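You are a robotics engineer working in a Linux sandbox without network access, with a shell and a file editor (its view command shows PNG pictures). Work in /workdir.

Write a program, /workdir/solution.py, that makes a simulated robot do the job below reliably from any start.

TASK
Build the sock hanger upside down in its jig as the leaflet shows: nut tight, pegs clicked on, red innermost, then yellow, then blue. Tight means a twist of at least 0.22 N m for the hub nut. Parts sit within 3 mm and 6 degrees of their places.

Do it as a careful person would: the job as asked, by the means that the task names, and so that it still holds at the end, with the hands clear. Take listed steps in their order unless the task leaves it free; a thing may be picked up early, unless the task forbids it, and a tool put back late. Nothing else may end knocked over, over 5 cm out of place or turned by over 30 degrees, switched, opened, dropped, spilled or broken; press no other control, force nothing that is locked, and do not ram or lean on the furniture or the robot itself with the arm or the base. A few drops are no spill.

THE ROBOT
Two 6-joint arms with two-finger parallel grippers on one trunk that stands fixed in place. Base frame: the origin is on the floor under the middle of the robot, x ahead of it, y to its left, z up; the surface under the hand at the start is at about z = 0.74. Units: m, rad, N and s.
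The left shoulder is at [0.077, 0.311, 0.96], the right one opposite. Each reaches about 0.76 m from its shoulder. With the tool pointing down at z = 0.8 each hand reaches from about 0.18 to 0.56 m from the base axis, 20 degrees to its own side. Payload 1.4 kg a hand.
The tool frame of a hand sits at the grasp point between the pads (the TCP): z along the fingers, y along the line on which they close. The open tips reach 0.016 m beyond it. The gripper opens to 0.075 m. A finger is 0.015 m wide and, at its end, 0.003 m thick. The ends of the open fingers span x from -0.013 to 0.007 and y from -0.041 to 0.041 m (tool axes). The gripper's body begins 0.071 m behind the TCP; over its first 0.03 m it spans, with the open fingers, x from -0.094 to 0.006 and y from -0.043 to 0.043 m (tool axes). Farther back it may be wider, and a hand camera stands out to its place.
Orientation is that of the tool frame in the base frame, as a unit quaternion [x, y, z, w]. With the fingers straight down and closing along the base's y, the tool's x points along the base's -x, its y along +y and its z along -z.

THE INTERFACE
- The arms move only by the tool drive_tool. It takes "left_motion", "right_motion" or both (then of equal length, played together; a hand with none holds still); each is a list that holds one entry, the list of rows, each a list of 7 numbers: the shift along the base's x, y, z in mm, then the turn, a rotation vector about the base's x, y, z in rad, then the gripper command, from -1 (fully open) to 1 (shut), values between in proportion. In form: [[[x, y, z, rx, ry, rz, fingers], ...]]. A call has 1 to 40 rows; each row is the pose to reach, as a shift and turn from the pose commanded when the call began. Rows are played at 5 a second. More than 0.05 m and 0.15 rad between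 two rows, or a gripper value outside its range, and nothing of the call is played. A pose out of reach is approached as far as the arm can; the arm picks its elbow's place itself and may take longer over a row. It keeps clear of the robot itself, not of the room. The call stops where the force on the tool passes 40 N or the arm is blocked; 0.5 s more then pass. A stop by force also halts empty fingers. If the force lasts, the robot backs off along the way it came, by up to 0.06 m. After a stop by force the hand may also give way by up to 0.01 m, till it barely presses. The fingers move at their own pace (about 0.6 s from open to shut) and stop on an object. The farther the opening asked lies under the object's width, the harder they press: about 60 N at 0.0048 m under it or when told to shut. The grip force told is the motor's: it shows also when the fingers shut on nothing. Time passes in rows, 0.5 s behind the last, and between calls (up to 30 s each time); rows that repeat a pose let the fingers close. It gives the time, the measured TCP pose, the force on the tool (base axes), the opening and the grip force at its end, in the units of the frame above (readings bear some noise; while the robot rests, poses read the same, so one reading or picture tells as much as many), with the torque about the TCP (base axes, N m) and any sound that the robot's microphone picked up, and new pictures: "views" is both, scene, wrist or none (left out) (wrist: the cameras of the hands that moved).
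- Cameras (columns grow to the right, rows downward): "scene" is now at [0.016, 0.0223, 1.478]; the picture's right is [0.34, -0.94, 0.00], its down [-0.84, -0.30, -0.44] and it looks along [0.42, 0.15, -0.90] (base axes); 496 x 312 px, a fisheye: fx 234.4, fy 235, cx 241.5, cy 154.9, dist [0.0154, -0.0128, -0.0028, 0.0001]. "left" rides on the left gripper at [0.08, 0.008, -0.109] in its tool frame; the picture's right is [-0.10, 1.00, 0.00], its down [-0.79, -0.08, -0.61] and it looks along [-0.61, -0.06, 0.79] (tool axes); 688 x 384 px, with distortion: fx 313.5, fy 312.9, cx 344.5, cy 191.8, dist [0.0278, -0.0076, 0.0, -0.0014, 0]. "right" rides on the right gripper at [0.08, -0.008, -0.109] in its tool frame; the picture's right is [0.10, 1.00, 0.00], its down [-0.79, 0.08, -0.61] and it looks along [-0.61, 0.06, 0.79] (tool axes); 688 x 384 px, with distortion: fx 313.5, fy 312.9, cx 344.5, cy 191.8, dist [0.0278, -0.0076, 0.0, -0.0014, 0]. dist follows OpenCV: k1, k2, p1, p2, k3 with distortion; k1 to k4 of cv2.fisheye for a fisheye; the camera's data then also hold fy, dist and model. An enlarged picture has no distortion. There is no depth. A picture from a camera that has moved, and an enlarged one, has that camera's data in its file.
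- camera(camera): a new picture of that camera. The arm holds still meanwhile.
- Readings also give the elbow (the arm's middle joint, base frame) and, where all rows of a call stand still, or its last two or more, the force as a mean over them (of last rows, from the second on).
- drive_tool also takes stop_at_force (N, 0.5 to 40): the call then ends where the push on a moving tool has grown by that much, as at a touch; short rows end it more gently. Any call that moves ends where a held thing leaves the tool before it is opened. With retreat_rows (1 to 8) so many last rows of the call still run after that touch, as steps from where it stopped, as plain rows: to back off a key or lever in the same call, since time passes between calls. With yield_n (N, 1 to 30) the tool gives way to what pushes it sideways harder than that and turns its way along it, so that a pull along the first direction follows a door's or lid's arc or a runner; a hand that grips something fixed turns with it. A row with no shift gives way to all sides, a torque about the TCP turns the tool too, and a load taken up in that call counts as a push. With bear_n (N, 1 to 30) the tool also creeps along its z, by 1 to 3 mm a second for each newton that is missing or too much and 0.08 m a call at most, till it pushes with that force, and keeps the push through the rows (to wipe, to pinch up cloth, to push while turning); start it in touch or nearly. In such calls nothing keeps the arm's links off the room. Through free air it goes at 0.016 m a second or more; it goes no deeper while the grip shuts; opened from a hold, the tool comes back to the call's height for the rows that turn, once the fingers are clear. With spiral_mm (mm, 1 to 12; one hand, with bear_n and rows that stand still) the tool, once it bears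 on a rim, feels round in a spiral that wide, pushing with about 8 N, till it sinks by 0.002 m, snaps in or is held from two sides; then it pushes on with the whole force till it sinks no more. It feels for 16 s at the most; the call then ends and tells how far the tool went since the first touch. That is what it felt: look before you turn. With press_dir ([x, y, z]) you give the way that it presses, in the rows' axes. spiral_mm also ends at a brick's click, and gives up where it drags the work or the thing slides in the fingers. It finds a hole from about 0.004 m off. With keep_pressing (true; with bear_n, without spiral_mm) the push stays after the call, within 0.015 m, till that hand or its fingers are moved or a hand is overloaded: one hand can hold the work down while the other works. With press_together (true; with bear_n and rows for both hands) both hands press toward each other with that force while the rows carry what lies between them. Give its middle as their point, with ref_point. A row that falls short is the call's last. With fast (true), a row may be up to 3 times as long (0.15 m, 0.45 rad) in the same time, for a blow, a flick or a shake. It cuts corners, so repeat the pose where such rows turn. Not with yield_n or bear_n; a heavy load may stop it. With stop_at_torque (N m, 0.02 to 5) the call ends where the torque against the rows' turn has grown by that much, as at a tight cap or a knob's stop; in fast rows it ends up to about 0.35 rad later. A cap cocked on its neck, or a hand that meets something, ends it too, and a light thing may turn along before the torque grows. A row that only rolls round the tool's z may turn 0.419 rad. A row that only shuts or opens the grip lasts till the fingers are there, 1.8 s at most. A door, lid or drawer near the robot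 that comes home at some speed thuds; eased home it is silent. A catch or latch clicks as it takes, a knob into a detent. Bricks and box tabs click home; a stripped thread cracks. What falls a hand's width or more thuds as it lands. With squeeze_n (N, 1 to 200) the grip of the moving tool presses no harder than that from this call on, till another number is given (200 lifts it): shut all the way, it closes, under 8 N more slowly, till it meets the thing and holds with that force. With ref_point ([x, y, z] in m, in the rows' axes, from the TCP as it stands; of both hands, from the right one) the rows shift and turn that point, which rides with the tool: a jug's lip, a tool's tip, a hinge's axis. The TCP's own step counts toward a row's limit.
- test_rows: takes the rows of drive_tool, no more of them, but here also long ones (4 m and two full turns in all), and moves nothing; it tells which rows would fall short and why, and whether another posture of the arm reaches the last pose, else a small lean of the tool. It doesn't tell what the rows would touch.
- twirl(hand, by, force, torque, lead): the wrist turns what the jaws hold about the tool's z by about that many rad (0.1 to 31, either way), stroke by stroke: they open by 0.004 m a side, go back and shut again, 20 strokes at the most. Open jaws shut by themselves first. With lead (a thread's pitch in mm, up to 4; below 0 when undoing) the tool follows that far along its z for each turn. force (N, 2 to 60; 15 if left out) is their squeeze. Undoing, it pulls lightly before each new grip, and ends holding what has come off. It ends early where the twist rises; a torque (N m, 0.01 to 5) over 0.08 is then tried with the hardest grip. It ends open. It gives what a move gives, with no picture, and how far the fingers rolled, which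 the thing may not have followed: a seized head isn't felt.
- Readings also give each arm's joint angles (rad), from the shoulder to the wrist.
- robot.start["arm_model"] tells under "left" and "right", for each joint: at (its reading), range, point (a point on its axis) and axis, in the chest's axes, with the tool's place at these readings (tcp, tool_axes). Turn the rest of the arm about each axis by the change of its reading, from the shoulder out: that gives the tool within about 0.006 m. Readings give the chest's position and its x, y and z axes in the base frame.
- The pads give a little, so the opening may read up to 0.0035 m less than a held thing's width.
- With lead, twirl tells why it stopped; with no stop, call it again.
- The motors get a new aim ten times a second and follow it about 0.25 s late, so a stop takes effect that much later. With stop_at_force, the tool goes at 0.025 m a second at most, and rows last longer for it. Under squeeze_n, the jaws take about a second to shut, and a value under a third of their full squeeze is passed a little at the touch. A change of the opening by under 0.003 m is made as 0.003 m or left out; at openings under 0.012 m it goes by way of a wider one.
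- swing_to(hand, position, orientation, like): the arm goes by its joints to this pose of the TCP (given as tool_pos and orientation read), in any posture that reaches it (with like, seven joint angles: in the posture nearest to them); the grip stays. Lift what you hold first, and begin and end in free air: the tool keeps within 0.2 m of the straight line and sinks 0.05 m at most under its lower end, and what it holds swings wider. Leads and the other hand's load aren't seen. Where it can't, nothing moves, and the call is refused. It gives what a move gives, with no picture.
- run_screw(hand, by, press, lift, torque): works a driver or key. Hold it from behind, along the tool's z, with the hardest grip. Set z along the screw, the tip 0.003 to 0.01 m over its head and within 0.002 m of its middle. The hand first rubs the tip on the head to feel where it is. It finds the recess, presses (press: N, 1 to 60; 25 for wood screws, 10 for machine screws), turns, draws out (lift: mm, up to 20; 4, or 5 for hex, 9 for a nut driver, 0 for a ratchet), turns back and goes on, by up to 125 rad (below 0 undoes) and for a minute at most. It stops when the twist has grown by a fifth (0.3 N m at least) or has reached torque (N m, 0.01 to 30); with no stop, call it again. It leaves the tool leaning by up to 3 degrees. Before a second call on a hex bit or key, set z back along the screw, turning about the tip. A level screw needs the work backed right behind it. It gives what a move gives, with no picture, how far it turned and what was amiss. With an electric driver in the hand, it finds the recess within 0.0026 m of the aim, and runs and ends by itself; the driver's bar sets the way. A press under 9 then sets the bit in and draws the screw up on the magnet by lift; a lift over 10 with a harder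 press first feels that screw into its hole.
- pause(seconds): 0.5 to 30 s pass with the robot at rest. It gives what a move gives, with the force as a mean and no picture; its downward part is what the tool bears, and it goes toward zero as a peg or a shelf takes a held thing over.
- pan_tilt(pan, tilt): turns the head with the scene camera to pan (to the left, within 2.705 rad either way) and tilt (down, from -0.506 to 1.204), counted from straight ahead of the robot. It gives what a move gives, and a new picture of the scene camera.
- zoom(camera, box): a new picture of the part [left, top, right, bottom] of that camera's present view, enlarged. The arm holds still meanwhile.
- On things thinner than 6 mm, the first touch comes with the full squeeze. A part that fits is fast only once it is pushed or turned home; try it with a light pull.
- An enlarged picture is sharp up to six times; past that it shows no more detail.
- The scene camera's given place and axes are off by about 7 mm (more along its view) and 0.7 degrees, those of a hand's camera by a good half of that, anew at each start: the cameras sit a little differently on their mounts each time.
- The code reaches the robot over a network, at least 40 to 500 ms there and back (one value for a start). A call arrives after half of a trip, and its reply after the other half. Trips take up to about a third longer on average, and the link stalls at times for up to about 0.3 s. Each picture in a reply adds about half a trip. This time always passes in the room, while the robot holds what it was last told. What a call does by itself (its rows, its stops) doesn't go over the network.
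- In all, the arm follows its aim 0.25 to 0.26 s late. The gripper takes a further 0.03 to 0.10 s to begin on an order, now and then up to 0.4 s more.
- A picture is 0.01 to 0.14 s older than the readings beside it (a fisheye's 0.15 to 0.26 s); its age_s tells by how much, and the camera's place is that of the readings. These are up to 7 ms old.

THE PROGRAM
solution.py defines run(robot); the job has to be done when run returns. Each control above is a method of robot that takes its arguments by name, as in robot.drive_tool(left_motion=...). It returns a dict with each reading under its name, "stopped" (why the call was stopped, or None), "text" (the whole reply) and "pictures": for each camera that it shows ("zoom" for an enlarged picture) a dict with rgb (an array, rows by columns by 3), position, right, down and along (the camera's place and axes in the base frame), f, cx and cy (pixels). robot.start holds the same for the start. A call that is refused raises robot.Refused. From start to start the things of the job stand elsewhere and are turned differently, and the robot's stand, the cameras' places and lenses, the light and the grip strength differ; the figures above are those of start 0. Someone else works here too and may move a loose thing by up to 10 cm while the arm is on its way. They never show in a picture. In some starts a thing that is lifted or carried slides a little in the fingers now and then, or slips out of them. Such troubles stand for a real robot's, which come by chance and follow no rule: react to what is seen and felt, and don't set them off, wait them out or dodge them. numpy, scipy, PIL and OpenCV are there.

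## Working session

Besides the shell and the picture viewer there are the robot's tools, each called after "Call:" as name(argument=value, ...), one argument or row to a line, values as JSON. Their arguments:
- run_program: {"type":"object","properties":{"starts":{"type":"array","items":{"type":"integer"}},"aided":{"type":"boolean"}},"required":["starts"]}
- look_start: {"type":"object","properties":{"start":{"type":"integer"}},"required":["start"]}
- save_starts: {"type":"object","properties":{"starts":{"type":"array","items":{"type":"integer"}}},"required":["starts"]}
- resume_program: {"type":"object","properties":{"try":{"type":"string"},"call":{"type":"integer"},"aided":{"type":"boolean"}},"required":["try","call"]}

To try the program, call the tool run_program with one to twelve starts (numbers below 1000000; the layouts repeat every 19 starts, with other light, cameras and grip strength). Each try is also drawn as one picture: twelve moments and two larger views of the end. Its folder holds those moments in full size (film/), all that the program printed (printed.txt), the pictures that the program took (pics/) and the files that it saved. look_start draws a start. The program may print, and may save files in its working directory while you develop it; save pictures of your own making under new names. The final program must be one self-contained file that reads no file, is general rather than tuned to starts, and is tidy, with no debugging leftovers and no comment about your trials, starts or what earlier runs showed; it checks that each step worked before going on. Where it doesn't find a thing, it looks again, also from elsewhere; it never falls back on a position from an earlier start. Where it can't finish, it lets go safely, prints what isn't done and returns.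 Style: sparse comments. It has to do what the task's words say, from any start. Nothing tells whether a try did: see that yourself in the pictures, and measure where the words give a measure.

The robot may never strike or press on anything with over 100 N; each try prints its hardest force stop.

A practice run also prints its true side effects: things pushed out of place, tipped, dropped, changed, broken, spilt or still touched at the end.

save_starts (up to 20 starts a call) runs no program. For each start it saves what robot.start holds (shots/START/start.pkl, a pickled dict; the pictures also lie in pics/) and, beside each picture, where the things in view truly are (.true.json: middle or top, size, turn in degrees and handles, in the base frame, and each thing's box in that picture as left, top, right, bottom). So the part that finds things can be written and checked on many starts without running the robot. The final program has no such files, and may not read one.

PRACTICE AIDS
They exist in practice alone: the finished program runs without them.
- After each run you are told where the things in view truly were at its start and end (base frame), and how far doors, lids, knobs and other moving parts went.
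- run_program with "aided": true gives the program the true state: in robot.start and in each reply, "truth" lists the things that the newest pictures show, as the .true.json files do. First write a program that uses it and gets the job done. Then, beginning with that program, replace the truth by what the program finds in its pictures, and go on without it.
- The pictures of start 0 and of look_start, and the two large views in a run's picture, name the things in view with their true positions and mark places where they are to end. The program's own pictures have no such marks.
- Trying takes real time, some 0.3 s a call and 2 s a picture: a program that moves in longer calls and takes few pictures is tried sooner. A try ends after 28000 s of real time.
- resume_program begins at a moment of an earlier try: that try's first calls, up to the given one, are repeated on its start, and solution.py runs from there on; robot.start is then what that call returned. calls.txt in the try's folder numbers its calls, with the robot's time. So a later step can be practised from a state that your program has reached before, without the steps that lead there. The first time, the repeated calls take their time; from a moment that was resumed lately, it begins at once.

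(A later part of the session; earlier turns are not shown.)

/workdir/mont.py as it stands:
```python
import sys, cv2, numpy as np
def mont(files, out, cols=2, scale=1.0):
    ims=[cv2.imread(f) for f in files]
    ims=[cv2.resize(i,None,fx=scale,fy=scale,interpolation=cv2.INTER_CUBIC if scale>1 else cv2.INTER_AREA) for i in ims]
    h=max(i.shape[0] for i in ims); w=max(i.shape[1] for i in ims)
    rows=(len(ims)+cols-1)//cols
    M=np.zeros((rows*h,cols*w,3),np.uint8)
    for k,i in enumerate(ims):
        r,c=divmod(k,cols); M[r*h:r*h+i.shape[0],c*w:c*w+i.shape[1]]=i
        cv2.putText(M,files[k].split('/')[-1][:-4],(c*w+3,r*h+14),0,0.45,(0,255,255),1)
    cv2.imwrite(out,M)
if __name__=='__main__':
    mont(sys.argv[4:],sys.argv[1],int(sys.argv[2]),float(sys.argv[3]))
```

Call:
run_program(
  starts=[102,103,104,105,106,107,111,116,120,127,129,132],
)

```text
start 102: the program ran to its end; ended at 1605 s after 631 calls; force stops 0; side effects: none; picture: runs/044_start102/film.png
truly, at the start (base frame, m): hanger hook middle [0.274, 0.083, 0.751], turned 33.0 degrees; hanger hub middle [0.26, -0.266, 0.747], turned -18.0 degrees; hanger arm middle [0.352, 0.279, 0.75], turned 166.0 degrees; hanger arm middle [0.487, -0.6, 0.75], turned -130.0 degrees; hanger arm middle [0.329, 0.352, 0.75], turned -165.0 degrees; hanger arm middle [0.506, -0.457, 0.75], turned -28.0 degrees; hub nut middle [0.284, -0.497, 0.75], turned 13.0 degrees; hanger peg middle [0.444, 0.175, 0.791], turned 13.0 degrees; hanger peg middle [0.5, -0.325, 0.791], turned -22.0 degrees; hanger peg middle [0.464, 0.089, 0.791], turned 13.0 degrees; hanger peg middle [0.442, -0.349, 0.791], turned -22.0 degrees; hanger peg middle [0.41, 0.122, 0.791], turned 13.0 degrees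; hanger peg middle [0.483, -0.366, 0.791], turned -22.0 degrees; hanger peg middle [0.42, 0.079, 0.791], turned 13.0 degrees; hanger peg middle [0.458, -0.308, 0.791], turned -22.0 degrees; hanger peg middle [0.4, 0.165, 0.791], turned 13.0 degrees
truly, at the end (base frame, m): hanger hub middle [0.404, -0.087, 0.83], turned 136.0 degrees; hanger arm middle [0.337, -0.028, 0.837], turned 139.0 degrees; hanger arm middle [0.47, -0.146, 0.837], turned -41.0 degrees; hanger arm middle [0.344, -0.155, 0.837], turned -131.0 degrees; hanger arm middle [0.464, -0.02, 0.837], turned 48.0 degrees; hub nut middle [0.403, -0.088, 0.849], turned 168.0 degrees; hanger peg middle [0.451, -0.035, 0.876], turned 49.0 degrees; hanger peg middle [0.489, -0.163, 0.876], turned -42.0 degrees; hanger peg middle [0.523, -0.192, 0.876], turned -41.0 degrees; hanger peg middle [0.357, -0.14, 0.876], turned 49.0 degrees; hanger peg middle [0.328, -0.174, 0.876], turned -130.0 degrees; hanger peg middle [0.511, 0.032, 0.876], turned 48.0 degrees; hanger peg middle [0.352, -0.041, 0.876], turned -41.0 degrees; hanger peg middle [0.317, -0.011, 0.876], turned -40.0 degrees; hanger peg middle [0.299, -0.208, 0.876], turned -130.0 degrees; hanger peg middle [0.455, -0.133, 0.876], turned -41.0 degrees
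The sock hanger is built.

start 103: the program ran to its end; ended at 1707 s after 770 calls; force stops 0; side effects: none; picture: runs/044_start103/film.png
truly, at the start (base frame, m): hanger hook middle [0.325, 0.286, 0.751], turned 6.0 degrees; hanger hub middle [0.359, -0.351, 0.747], turned 110.0 degrees; hanger arm middle [0.477, 0.187, 0.75], turned -4.0 degrees; hanger arm middle [0.602, -0.262, 0.75], turned -80.0 degrees; hanger arm middle [0.46, 0.509, 0.75], turned 126.0 degrees; hanger arm middle [0.336, -0.217, 0.75], turned 76.0 degrees; hub nut middle [0.503, -0.047, 0.75], turned 127.0 degrees; hanger peg middle [0.451, 0.357, 0.791], turned 24.0 degrees; hanger peg middle [0.532, -0.211, 0.791], turned 2.0 degrees; hanger peg middle [0.485, -0.169, 0.791], turned 2.0 degrees; hanger peg middle [0.487, 0.277, 0.791], turned 24.0 degrees; hanger peg middle [0.489, -0.257, 0.791], turned 2.0 degrees; hanger peg middle [0.428, 0.299, 0.791], turned 24.0 degrees; hanger peg middle [0.533, -0.255, 0.791], turned 2.0 degrees; hanger peg middle [0.446, 0.259, 0.791], turned 24.0 degrees; hanger peg middle [0.53, -0.167, 0.791], turned 2.0 degrees
truly, at the end (base frame, m): hanger hub middle [0.476, 0.041, 0.83], turned 48.0 degrees; hanger arm middle [0.544, -0.016, 0.837], turned -39.0 degrees; hanger arm middle [0.533, 0.11, 0.837], turned 51.0 degrees; hanger arm middle [0.407, 0.099, 0.837], turned 140.0 degrees; hanger arm middle [0.418, -0.027, 0.837], turned -130.0 degrees; hub nut middle [0.476, 0.042, 0.849], turned 160.0 degrees; hanger peg middle [0.422, 0.087, 0.876], turned -39.0 degrees; hanger peg middle [0.564, -0.032, 0.876], turned -40.0 degrees; hanger peg middle [0.599, -0.06, 0.876], turned -39.0 degrees; hanger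 peg middle [0.521, 0.095, 0.876], turned 52.0 degrees; hanger peg middle [0.402, -0.046, 0.876], turned 50.0 degrees; hanger peg middle [0.577, 0.165, 0.876], turned 51.0 degrees; hanger peg middle [0.43, -0.011, 0.876], turned 50.0 degrees; hanger peg middle [0.388, 0.115, 0.876], turned -39.0 degrees; hanger peg middle [0.373, -0.081, 0.876], turned 50.0 degrees; hanger peg middle [0.529, -0.004, 0.876], turned -40.0 degrees
The sock hanger is built.

start 104: the program ran to its end; ended at 1547 s after 708 calls; force stops 0; side effects: none; picture: runs/044_start104/film.png
truly, at the start (base frame, m): hanger hook middle [0.327, 0.173, 0.751], turned -30.0 degrees; hanger hub middle [0.305, -0.076, 0.747], turned 145.0 degrees; hanger arm middle [0.299, 0.4, 0.75], turned -85.0 degrees; hanger arm middle [0.37, -0.533, 0.75], turned 103.0 degrees; hanger arm middle [0.373, 0.484, 0.75], turned -95.0 degrees; hanger arm middle [0.332, -0.286, 0.75], turned 86.0 degrees; hub nut middle [0.656, -0.26, 0.75], turned -18.0 degrees; hanger peg middle [0.504, 0.325, 0.791], turned -13.0 degrees; hanger peg middle [0.488, -0.162, 0.791], turned 12.0 degrees; hanger peg middle [0.435, -0.128, 0.791], turned 12.0 degrees; hanger peg middle [0.484, 0.239, 0.791], turned -13.0 degrees; hanger peg middle [0.453, -0.214, 0.791], turned 12.0 degrees; hanger peg middle [0.45, 0.292, 0.791], turned -13.0 degrees; hanger peg middle [0.497, -0.205, 0.791], turned 12.0 degrees; hanger peg middle [0.44, 0.249, 0.791], turned -13.0 degrees; hanger peg middle [0.479, -0.119, 0.791], turned 12.0 degrees
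truly, at the end (base frame, m): hanger hub middle [0.476, 0.008, 0.83], turned -47.0 degrees; hanger arm middle [0.54, 0.07, 0.837], turned 45.0 degrees; hanger arm middle [0.411, -0.054, 0.837], turned -136.0 degrees; hanger arm middle [0.414, 0.072, 0.837], turned 134.0 degrees; hanger arm middle [0.538, -0.057, 0.837], turned -46.0 degrees; hub nut middle [0.476, 0.007, 0.849], turned 69.0 degrees; hanger peg middle [0.425, -0.04, 0.876], turned -136.0 degrees; hanger peg middle [0.555, -0.075, 0.876], turned -47.0 degrees; hanger peg middle [0.36, -0.102, 0.876], turned -136.0 degrees; hanger peg middle [0.526, 0.056, 0.877], turned -135.0 degrees; hanger peg middle [0.393, -0.071, 0.876], turned -137.0 degrees; hanger peg middle [0.365, 0.122, 0.876], turned 134.0 degrees; hanger peg middle [0.428, 0.058, 0.876], turned 135.0 degrees; hanger peg middle [0.397, 0.09, 0.876], turned -46.0 degrees; hanger peg middle [0.586, -0.108, 0.876], turned -47.0 degrees; hanger peg middle [0.524, -0.043, 0.876], turned -46.0 degrees
The sock hanger is built.

start 105: the program ran to its end; ended at 1398 s after 597 calls; force stops 0; side effects: none; picture: runs/044_start105/film.png
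truly, at the start (base frame, m): hanger hook middle [0.313, 0.23, 0.751], turned -9.0 degrees; hanger hub middle [0.286, -0.154, 0.747], turned 71.0 degrees; hanger arm middle [0.295, 0.461, 0.75], turned -109.0 degrees; hanger arm middle [0.481, -0.406, 0.75], turned -28.0 degrees; hanger arm middle [0.472, 0.456, 0.75], turned 52.0 degrees; hanger arm middle [0.199, -0.488, 0.75], turned -86.0 degrees; hub nut middle [0.299, -0.251, 0.75], turned -23.0 degrees; hanger peg middle [0.437, 0.28, 0.791], turned 13.0 degrees; hanger peg middle [0.43, -0.255, 0.791], turned -10.0 degrees; hanger peg middle [0.394, -0.204, 0.791], turned -10.0 degrees; hanger peg middle [0.457, 0.194, 0.791], turned 13.0 degrees; hanger peg middle [0.378, -0.29, 0.791], turned -10.0 degrees; hanger peg middle [0.403, 0.226, 0.791], turned 13.0 degrees; hanger peg middle [0.423, -0.298, 0.791], turned -10.0 degrees; hanger peg middle [0.414, 0.184, 0.791], turned 13.0 degrees; hanger peg middle [0.438, -0.211, 0.791], turned -10.0 degrees
truly, at the end (base frame, m): hanger hook middle [0.356, -0.021, 0.803], turned -53.0 degrees; hanger hub middle [0.356, -0.021, 0.83], turned 126.0 degrees; hanger arm middle [0.3, 0.049, 0.837], turned 129.0 degrees; hanger arm middle [0.427, 0.034, 0.837], turned 39.0 degrees; hanger arm middle [0.286, -0.077, 0.837], turned -141.0 degrees; hanger arm middle [0.412, -0.091, 0.837], turned -51.0 degrees; hub nut middle [0.356, -0.021, 0.849], turned 31.0 degrees; hanger peg middle [0.313, 0.034, 0.876], turned -50.0 degrees; hanger peg middle [0.267, -0.093, 0.876], turned -141.0 degrees; hanger peg middle [0.456, -0.145, 0.876], turned -51.0 degrees; hanger peg middle [0.412, 0.022, 0.876], turned 39.0 degrees; hanger peg middle [0.428, -0.11, 0.876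], turned -51.0 degrees; hanger peg middle [0.482, 0.078, 0.876], turned 39.0 degrees; hanger peg middle [0.301, -0.064, 0.876], turned -141.0 degrees; hanger peg middle [0.284, 0.069, 0.876], turned 130.0 degrees; hanger peg middle [0.232, -0.121, 0.876], turned 39.0 degrees
The sock hanger is built.

start 106: the program ran to its end; ended at 1353 s after 603 calls; force stops 0; side effects: none; picture: runs/044_start106/film.png
truly, at the start (base frame, m): hanger hook middle [0.272, 0.231, 0.751], turned -15.0 degrees; hanger hub middle [0.268, -0.206, 0.747], turned 33.0 degrees; hanger arm middle [0.381, 0.5, 0.75], turned -154.0 degrees; hanger arm middle [0.499, -0.308, 0.75], turned 71.0 degrees; hanger arm middle [0.472, 0.264, 0.75], turned 163.0 degrees; hanger arm middle [0.558, -0.466, 0.75], turned 71.0 degrees; hub nut middle [0.277, 0.006, 0.75], turned 48.0 degrees; hanger peg middle [0.466, 0.152, 0.791], turned -43.0 degrees; hanger peg middle [0.398, -0.31, 0.791], turned -20.0 degrees; hanger peg middle [0.37, -0.254, 0.791], turned -20.0 degrees; hanger peg middle [0.406, 0.088, 0.791], turned -43.0 degrees; hanger peg middle [0.341, -0.337, 0.791], turned -20.0 degrees; hanger peg middle [0.403, 0.151, 0.791], turned -43.0 degrees; hanger peg middle [0.383, -0.352, 0.791], turned -20.0 degrees; hanger peg middle [0.373, 0.118, 0.791], turned -43.0 degrees; hanger peg middle [0.413, -0.269, 0.791], turned -20.0 degrees
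truly, at the end (base frame, m): hanger hub middle [0.407, -0.021, 0.83], turned -52.0 degrees; hanger arm middle [0.475, 0.037, 0.837], turned 41.0 degrees; hanger arm middle [0.464, -0.089, 0.837], turned -49.0 degrees; hanger arm middle [0.349, 0.048, 0.837], turned 131.0 degrees; hanger arm middle [0.338, -0.079, 0.837], turned -139.0 degrees; hub nut middle [0.407, -0.021, 0.849], turned 141.0 degrees; hanger peg middle [0.46, 0.024, 0.876], turned -139.0 degrees; hanger peg middle [0.319, -0.095, 0.876], turned 41.0 degrees; hanger peg middle [0.51, -0.142, 0.876], turned -50.0 degrees; hanger peg middle [0.362, 0.033, 0.876], turned 130.0 degrees; hanger peg middle [0.481, -0.108, 0.876], turned -50.0 degrees; hanger peg middle [0.304, 0.101, 0.876], turned 130.0 degrees; hanger peg middle [0.353, -0.066, 0.876], turned 41.0 degrees; hanger peg middle [0.495, 0.053, 0.876], turned -139.0 degrees; hanger peg middle [0.285, -0.125, 0.876], turned 40.0 degrees; hanger peg middle [0.451, -0.074, 0.876], turned -49.0 degrees
The sock hanger is built.

start 107: the program ran to its end; ended at 1437 s after 654 calls; force stops 0; side effects: none; picture: runs/044_start107/film.png
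truly, at the start (base frame, m): hanger hook middle [0.221, 0.147, 0.751], turned -3.0 degrees; hanger hub middle [0.477, -0.189, 0.747], turned 50.0 degrees; hanger arm middle [0.303, 0.384, 0.75], turned -32.0 degrees; hanger arm middle [0.466, -0.405, 0.75], turned -1.0 degrees; hanger arm middle [0.543, 0.182, 0.75], turned -92.0 degrees; hanger arm middle [0.493, -0.496, 0.75], turned -173.0 degrees; hub nut middle [0.369, -0.159, 0.75], turned 94.0 degrees; hanger peg middle [0.395, 0.254, 0.791], turned -11.0 degrees; hanger peg middle [0.385, -0.3, 0.791], turned 8.0 degrees; hanger peg middle [0.334, -0.263, 0.791], turned 8.0 degrees; hanger peg middle [0.378, 0.167, 0.791], turned -11.0 degrees; hanger peg middle [0.346, -0.35, 0.791], turned 8.0 degrees; hanger peg middle [0.342, 0.219, 0.791], turned -11.0 degrees; hanger peg middle [0.391, -0.344, 0.791], turned 8.0 degrees; hanger peg middle [0.334, 0.176, 0.791], turned -11.0 degrees; hanger peg middle [0.379, -0.257, 0.791], turned 8.0 degrees
truly, at the end (base frame, m): hanger hook middle [0.384, -0.013, 0.803], turned 135.0 degrees; hanger hub middle [0.385, -0.013, 0.83], turned 45.0 degrees; hanger arm middle [0.446, 0.053, 0.837], turned 48.0 degrees; hanger arm middle [0.451, -0.074, 0.837], turned -42.0 degrees; hanger arm middle [0.319, 0.048, 0.837], turned 138.0 degrees; hanger arm middle [0.324, -0.079, 0.837], turned -132.0 degrees; hub nut middle [0.384, -0.013, 0.849], turned 177.0 degrees; hanger peg middle [0.334, 0.035, 0.876], turned 138.0 degrees; hanger peg middle [0.469, -0.091, 0.876], turned 138.0 degrees; hanger peg middle [0.276, -0.132, 0.876], turned -132.0 degrees; hanger peg middle [0.433, 0.038, 0.876], turned 48.0 degrees; hanger peg middle [0.307, -0.098, 0.876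], turned 48.0 degrees; hanger peg middle [0.494, 0.104, 0.876], turned 49.0 degrees; hanger peg middle [0.436, -0.061, 0.876], turned 137.0 degrees; hanger peg middle [0.463, 0.071, 0.876], turned 48.0 degrees; hanger peg middle [0.503, -0.121, 0.876], turned 137.0 degrees
The sock hanger is built.

start 111: the program ran to its end; ended at 1378 s after 608 calls; force stops 0; side effects: none; picture: runs/044_start111/film.png
truly, at the start (base frame, m): hanger hook middle [0.262, 0.139, 0.751], turned -41.0 degrees; hanger hub middle [0.253, -0.094, 0.747], turned 6.0 degrees; hanger arm middle [0.519, 0.13, 0.75], turned -69.0 degrees; hanger arm middle [0.236, -0.49, 0.75], turned -119.0 degrees; hanger arm middle [0.416, 0.295, 0.75], turned 138.0 degrees; hanger arm middle [0.382, -0.508, 0.75], turned -140.0 degrees; hub nut middle [0.23, -0.339, 0.75], turned 98.0 degrees; hanger peg middle [0.424, 0.195, 0.791], turned 3.0 degrees; hanger peg middle [0.384, -0.286, 0.791], turned 14.0 degrees; hanger peg middle [0.329, -0.254, 0.791], turned 14.0 degrees; hanger peg middle [0.428, 0.107, 0.791], turned 3.0 degrees; hanger peg middle [0.35, -0.34, 0.791], turned 14.0 degrees; hanger peg middle [0.381, 0.149, 0.791], turned 3.0 degrees; hanger peg middle [0.394, -0.329, 0.791], turned 14.0 degrees; hanger peg middle [0.383, 0.105, 0.791], turned 3.0 degrees; hanger peg middle [0.373, -0.244, 0.791], turned 14.0 degrees
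truly, at the end (base frame, m): hanger hook middle [0.382, -0.09, 0.803], turned -51.0 degrees; hanger hub middle [0.382, -0.089, 0.83], turned -51.0 degrees; hanger arm middle [0.44, -0.157, 0.837], turned -49.0 degrees; hanger arm middle [0.451, -0.031, 0.837], turned 40.0 degrees; hanger arm middle [0.324, -0.021, 0.837], turned 131.0 degrees; hanger arm middle [0.314, -0.148, 0.837], turned -139.0 degrees; hub nut middle [0.382, -0.09, 0.849], turned -78.0 degrees; hanger peg middle [0.328, -0.135, 0.876], turned 42.0 degrees; hanger peg middle [0.457, -0.176, 0.876], turned 131.0 degrees; hanger peg middle [0.486, -0.21, 0.876], turned -49.0 degrees; hanger peg middle [0.436, -0.044, 0.876], turned 41.0 degrees; hanger peg middle [0.295, -0.165, 0.876], turned 41.0 degrees; hanger peg middle [0.504, 0.014, 0.876], turned 41.0 degrees; hanger peg middle [0.427, -0.142, 0.876], turned 130.0 degrees; hanger peg middle [0.307, -0.002, 0.876], turned -48.0 degrees; hanger peg middle [0.261, -0.195, 0.876], turned -138.0 degrees
The sock hanger is built.

start 116: the program ran to its end; ended at 1479 s after 650 calls; force stops 0; side effects: none; picture: runs/044_start116/film.png
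truly, at the start (base frame, m): hanger hook middle [0.21, 0.095, 0.751], turned -6.0 degrees; hanger hub middle [0.269, -0.081, 0.747], turned -6.0 degrees; hanger arm middle [0.452, 0.271, 0.75], turned -1.0 degrees; hanger arm middle [0.214, -0.301, 0.75], turned -80.0 degrees; hanger arm middle [0.307, 0.376, 0.75], turned -164.0 degrees; hanger arm middle [0.416, -0.609, 0.75], turned 97.0 degrees; hub nut middle [0.364, -0.234, 0.75], turned 120.0 degrees; hanger peg middle [0.442, 0.122, 0.791], turned -32.0 degrees; hanger peg middle [0.502, -0.303, 0.791], turned 3.0 degrees; hanger peg middle [0.455, -0.261, 0.791], turned 3.0 degrees; hanger peg middle [0.396, 0.047, 0.791], turned -32.0 degrees; hanger peg middle [0.46, -0.349, 0.791], turned 3.0 degrees; hanger peg middle [0.381, 0.109, 0.791], turned -32.0 degrees; hanger peg middle [0.505, -0.347, 0.791], turned 3.0 degrees; hanger peg middle [0.358, 0.071, 0.791], turned -32.0 degrees; hanger peg middle [0.5, -0.259, 0.791], turned 3.0 degrees
truly, at the end (base frame, m): hanger hook middle [0.374, -0.065, 0.803], turned 133.0 degrees; hanger hub middle [0.374, -0.065, 0.83], turned -138.0 degrees; hanger arm middle [0.439, -0.002, 0.837], turned 45.0 degrees; hanger arm middle [0.436, -0.129, 0.837], turned -45.0 degrees; hanger arm middle [0.311, 0.0, 0.837], turned 135.0 degrees; hanger arm middle [0.309, -0.128, 0.837], turned -135.0 degrees; hub nut middle [0.374, -0.065, 0.849], turned -163.0 degrees; hanger peg middle [0.323, -0.114, 0.877], turned -135.0 degrees; hanger peg middle [0.454, -0.147, 0.876], turned 134.0 degrees; hanger peg middle [0.486, -0.179, 0.876], turned -45.0 degrees; hanger peg middle [0.424, -0.016, 0.876], turned 45.0 degrees; hanger peg middle [0.292, -0.146, 0.876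], turned 45.0 degrees; hanger peg middle [0.262, 0.05, 0.876], turned 135.0 degrees; hanger peg middle [0.325, -0.014, 0.876], turned 135.0 degrees; hanger peg middle [0.457, 0.015, 0.876], turned 45.0 degrees; hanger peg middle [0.26, -0.178, 0.876], turned -135.0 degrees
The sock hanger is built.

start 120: the program ran to its end; ended at 1444 s after 633 calls; force stops 0; side effects: none; picture: runs/044_start120/film.png
truly, at the start (base frame, m): hanger hook middle [0.236, 0.1, 0.751], turned -2.0 degrees; hanger hub middle [0.301, -0.483, 0.747], turned -110.0 degrees; hanger arm middle [0.302, 0.331, 0.75], turned 157.0 degrees; hanger arm middle [0.48, -0.435, 0.75], turned -33.0 degrees; hanger arm middle [0.512, 0.329, 0.75], turned -167.0 degrees; hanger arm middle [0.278, -0.286, 0.75], turned 42.0 degrees; hub nut middle [0.25, -0.018, 0.75], turned 84.0 degrees; hanger peg middle [0.46, 0.242, 0.791], turned 0.0 degrees; hanger peg middle [0.453, -0.248, 0.791], turned 29.0 degrees; hanger peg middle [0.392, -0.232, 0.791], turned 29.0 degrees; hanger peg middle [0.461, 0.154, 0.791], turned 0.0 degrees; hanger peg middle [0.436, -0.308, 0.791], turned 29.0 degrees; hanger peg middle [0.415, 0.197, 0.791], turned 0.0 degrees; hanger peg middle [0.475, -0.286, 0.791], turned 29.0 degrees; hanger peg middle [0.416, 0.153, 0.791], turned 0.0 degrees; hanger peg middle [0.432, -0.21, 0.791], turned 29.0 degrees
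truly, at the end (base frame, m): hanger hook middle [0.4, -0.035, 0.803], turned 133.0 degrees; hanger hub middle [0.4, -0.034, 0.83], turned -47.0 degrees; hanger arm middle [0.337, 0.029, 0.837], turned 136.0 degrees; hanger arm middle [0.463, 0.03, 0.837], turned 46.0 degrees; hanger arm middle [0.336, -0.097, 0.837], turned -135.0 degrees; hanger arm middle [0.464, -0.098, 0.837], turned -44.0 degrees; hub nut middle [0.4, -0.035, 0.849], turned -176.0 degrees; hanger peg middle [0.351, 0.015, 0.876], turned 135.0 degrees; hanger peg middle [0.482, -0.116, 0.876], turned 136.0 degrees; hanger peg middle [0.287, -0.147, 0.876], turned -135.0 degrees; hanger peg middle [0.449, 0.015, 0.876], turned 46.0 degrees; hanger peg middle [0.319, -0.115, 0.876], turned 44.0 degrees; hanger peg middle [0.512, 0.08, 0.876], turned 46.0 degrees; hanger peg middle [0.45, -0.084, 0.876], turned 135.0 degrees; hanger peg middle [0.319, 0.047, 0.876], turned -44.0 degrees; hanger peg middle [0.514, -0.147, 0.876], turned 135.0 degrees
The sock hanger is built.

start 127: the program ran to its end; ended at 1525 s after 654 calls; force stops 0; side effects: none; picture: runs/044_start127/film.png
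truly, at the start (base frame, m): hanger hook middle [0.329, 0.06, 0.751], turned -4.0 degrees; hanger hub middle [0.323, -0.387, 0.747], turned -173.0 degrees; hanger arm middle [0.493, 0.255, 0.75], turned -19.0 degrees; hanger arm middle [0.214, -0.291, 0.75], turned -130.0 degrees; hanger arm middle [0.316, 0.278, 0.75], turned -141.0 degrees; hanger arm middle [0.358, -0.494, 0.75], turned -14.0 degrees; hanger peg middle [0.478, 0.174, 0.791], turned -2.0 degrees; hanger peg middle [0.374, -0.259, 0.791], turned -27.0 degrees; hanger peg middle [0.354, -0.2, 0.791], turned -27.0 degrees; hanger peg middle [0.474, 0.086, 0.791], turned -2.0 degrees; hanger peg middle [0.314, -0.278, 0.791], turned -27.0 degrees; hanger peg middle [0.431, 0.132, 0.791], turned -2.0 degrees; hanger peg middle [0.355, -0.299, 0.791], turned -27.0 degrees; hanger peg middle [0.429, 0.088, 0.791], turned -2.0 degrees; hanger peg middle [0.394, -0.22, 0.791], turned -27.0 degrees; hanger peg middle [0.334, -0.239, 0.791], turned -27.0 degrees
truly, at the end (base frame, m): hanger hook middle [0.379, -0.096, 0.803], turned -53.0 degrees; hanger hub middle [0.379, -0.095, 0.83], turned -144.0 degrees; hanger arm middle [0.435, -0.165, 0.837], turned -51.0 degrees; hanger arm middle [0.309, -0.151, 0.837], turned -141.0 degrees; hanger arm middle [0.324, -0.025, 0.837], turned 129.0 degrees; hanger arm middle [0.449, -0.039, 0.837], turned 40.0 degrees; hub nut middle [0.379, -0.096, 0.849], turned 38.0 degrees; hanger peg middle [0.336, -0.041, 0.876], turned 129.0 degrees; hanger peg middle [0.289, -0.166, 0.876], turned 39.0 degrees; hanger peg middle [0.479, -0.22, 0.876], turned -52.0 degrees; hanger peg middle [0.434, -0.052, 0.876], turned 40.0 degrees; hanger peg middle [0.45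, -0.185, 0.876], turned -51.0 degrees; hanger peg middle [0.503, 0.007, 0.876], turned 39.0 degrees; hanger peg middle [0.422, -0.15, 0.876], turned -51.0 degrees; hanger peg middle [0.308, -0.006, 0.876], turned -51.0 degrees; hanger peg middle [0.28, 0.03, 0.877], turned -51.0 degrees
The sock hanger is built.

start 129: the program ran to its end; ended at 1633 s after 775 calls; force stops 1, the hardest at 40 N; side effects: none; picture: runs/044_start129/film.png
truly, at the start (base frame, m): hanger hook middle [0.42, 0.104, 0.751], turned 21.0 degrees; hanger hub middle [0.547, -0.227, 0.747], turned 79.0 degrees; hanger arm middle [0.495, 0.244, 0.75], turned 5.0 degrees; hanger arm middle [0.468, -0.485, 0.75], turned -179.0 degrees; hanger arm middle [0.454, 0.383, 0.75], turned -6.0 degrees; hanger arm middle [0.335, -0.498, 0.75], turned 104.0 degrees; hub nut middle [0.371, -0.324, 0.75], turned 75.0 degrees; hanger peg middle [0.631, 0.173, 0.791], turned -10.0 degrees; hanger peg middle [0.539, -0.367, 0.791], turned 3.0 degrees; hanger peg middle [0.492, -0.325, 0.791], turned 3.0 degrees; hanger peg middle [0.616, 0.086, 0.791], turned -10.0 degrees; hanger peg middle [0.497, -0.413, 0.791], turned 3.0 degrees; hanger peg middle [0.58, 0.137, 0.791], turned -10.0 degrees; hanger peg middle [0.542, -0.411, 0.791], turned 3.0 degrees; hanger peg middle [0.572, 0.094, 0.791], turned -10.0 degrees; hanger peg middle [0.537, -0.323, 0.791], turned 3.0 degrees
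truly, at the end (base frame, m): hanger hub middle [0.51, -0.113, 0.83], turned 43.0 degrees; hanger arm middle [0.574, -0.175, 0.837], turned -44.0 degrees; hanger arm middle [0.447, -0.177, 0.837], turned -134.0 degrees; hanger arm middle [0.573, -0.049, 0.837], turned 46.0 degrees; hanger arm middle [0.446, -0.05, 0.837], turned 136.0 degrees; hub nut middle [0.51, -0.113, 0.849], turned 176.0 degrees; hanger peg middle [0.46, -0.063, 0.876], turned -44.0 degrees; hanger peg middle [0.592, -0.193, 0.876], turned 136.0 degrees; hanger peg middle [0.624, -0.224, 0.876], turned -44.0 degrees; hanger peg middle [0.559, -0.162, 0.876], turned -44.0 degrees; hanger peg middle [0.429, -0.195, 0.876], turned 45.0 degrees; hanger peg middle [0.395, -0.001, 0.876], turned -44.0 degrees; hanger peg middle [0.559, -0.063, 0.876], turned 45.0 degrees; hanger peg middle [0.59, -0.031, 0.876], turned -134.0 degrees; hanger peg middle [0.398, -0.227, 0.876], turned 46.0 degrees; hanger peg middle [0.46, -0.163, 0.876], turned 45.0 degrees
The sock hanger is built.

start 132: the program ran to its end; ended at 1435 s after 644 calls; force stops 0; side effects: none; picture: runs/044_start132/film.png
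truly, at the start (base frame, m): hanger hook middle [0.308, 0.202, 0.751], turned 18.0 degrees; hanger hub middle [0.488, -0.259, 0.747], turned 122.0 degrees; hanger arm middle [0.296, 0.299, 0.75], turned -178.0 degrees; hanger arm middle [0.54, 0.29, 0.75], turned -3.0 degrees; hanger arm middle [0.332, -0.368, 0.75], turned 159.0 degrees; hub nut middle [0.495, -0.394, 0.75], turned 145.0 degrees; hanger peg middle [0.499, 0.201, 0.791], turned -39.0 degrees; hanger peg middle [0.388, -0.24, 0.791], turned -14.0 degrees; hanger peg middle [0.355, -0.187, 0.791], turned -14.0 degrees; hanger peg middle [0.444, 0.133, 0.791], turned -39.0 degrees; hanger peg middle [0.333, -0.272, 0.791], turned -14.0 degrees; hanger peg middle [0.437, 0.196, 0.791], turned -39.0 degrees; hanger peg middle [0.377, -0.283, 0.791], turned -14.0 degrees; hanger peg middle [0.409, 0.162, 0.791], turned -39.0 degrees; hanger peg middle [0.398, -0.198, 0.791], turned -14.0 degrees; hanger peg middle [0.344, -0.23, 0.791], turned -14.0 degrees
truly, at the end (base frame, m): hanger hook middle [0.385, -0.065, 0.803], turned 129.0 degrees; hanger hub middle [0.386, -0.065, 0.83], turned -52.0 degrees; hanger arm middle [0.33, 0.006, 0.837], turned 129.0 degrees; hanger arm middle [0.441, -0.135, 0.837], turned -52.0 degrees; hanger arm middle [0.457, -0.01, 0.837], turned 38.0 degrees; hanger arm middle [0.316, -0.12, 0.837], turned -142.0 degrees; hub nut middle [0.385, -0.065, 0.849], turned -3.0 degrees; hanger peg middle [0.442, -0.022, 0.876], turned -142.0 degrees; hanger peg middle [0.457, -0.155, 0.876], turned -53.0 degrees; hanger peg middle [0.261, -0.163, 0.876], turned 38.0 degrees; hanger peg middle [0.343, -0.01, 0.876], turned 129.0 degrees; hanger peg middle [0.296, -0.136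, 0.876], turned -142.0 degrees; hanger peg middle [0.513, 0.034, 0.876], turned -142.0 degrees; hanger peg middle [0.429, -0.12, 0.876], turned -52.0 degrees; hanger peg middle [0.477, 0.006, 0.876], turned -141.0 degrees; hanger peg middle [0.484, -0.191, 0.876], turned -53.0 degrees
The sock hanger is built.
```

```bash
cd /workdir && python3 mont.py v/a.jpg 4 0.6 runs/044_start*/end.jpg; for d in runs/044_start*; do echo "== $d"; grep -h "TROUBLE" $d/log.txt | cut -c1-160; done; cp -r src src_ctx12b
```

```text
== runs/044_start102
== runs/044_start103
[131/36] TROUBLE Lost the arm slipped out of the fingers
[241/67] TROUBLE Trouble an arm lies otherwise than it seemed
== runs/044_start104
[175/48] TROUBLE Trouble the arm has slid too far in the fingers
== runs/044_start105
[65/19] TROUBLE Lost the hub is not where it was
== runs/044_start106
== runs/044_start107
[68/19] TROUBLE Lost the hub is not where it was
[112/33] TROUBLE Lost the arm slipped out of the fingers
[160/46] TROUBLE Lost the arm slipped out of the fingers
== runs/044_start111
== runs/044_start116
== runs/044_start120
== runs/044_start127
== runs/044_start129
[440/105] TROUBLE Trouble the red peg has slid too far in the fingers
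== runs/044_start132
```

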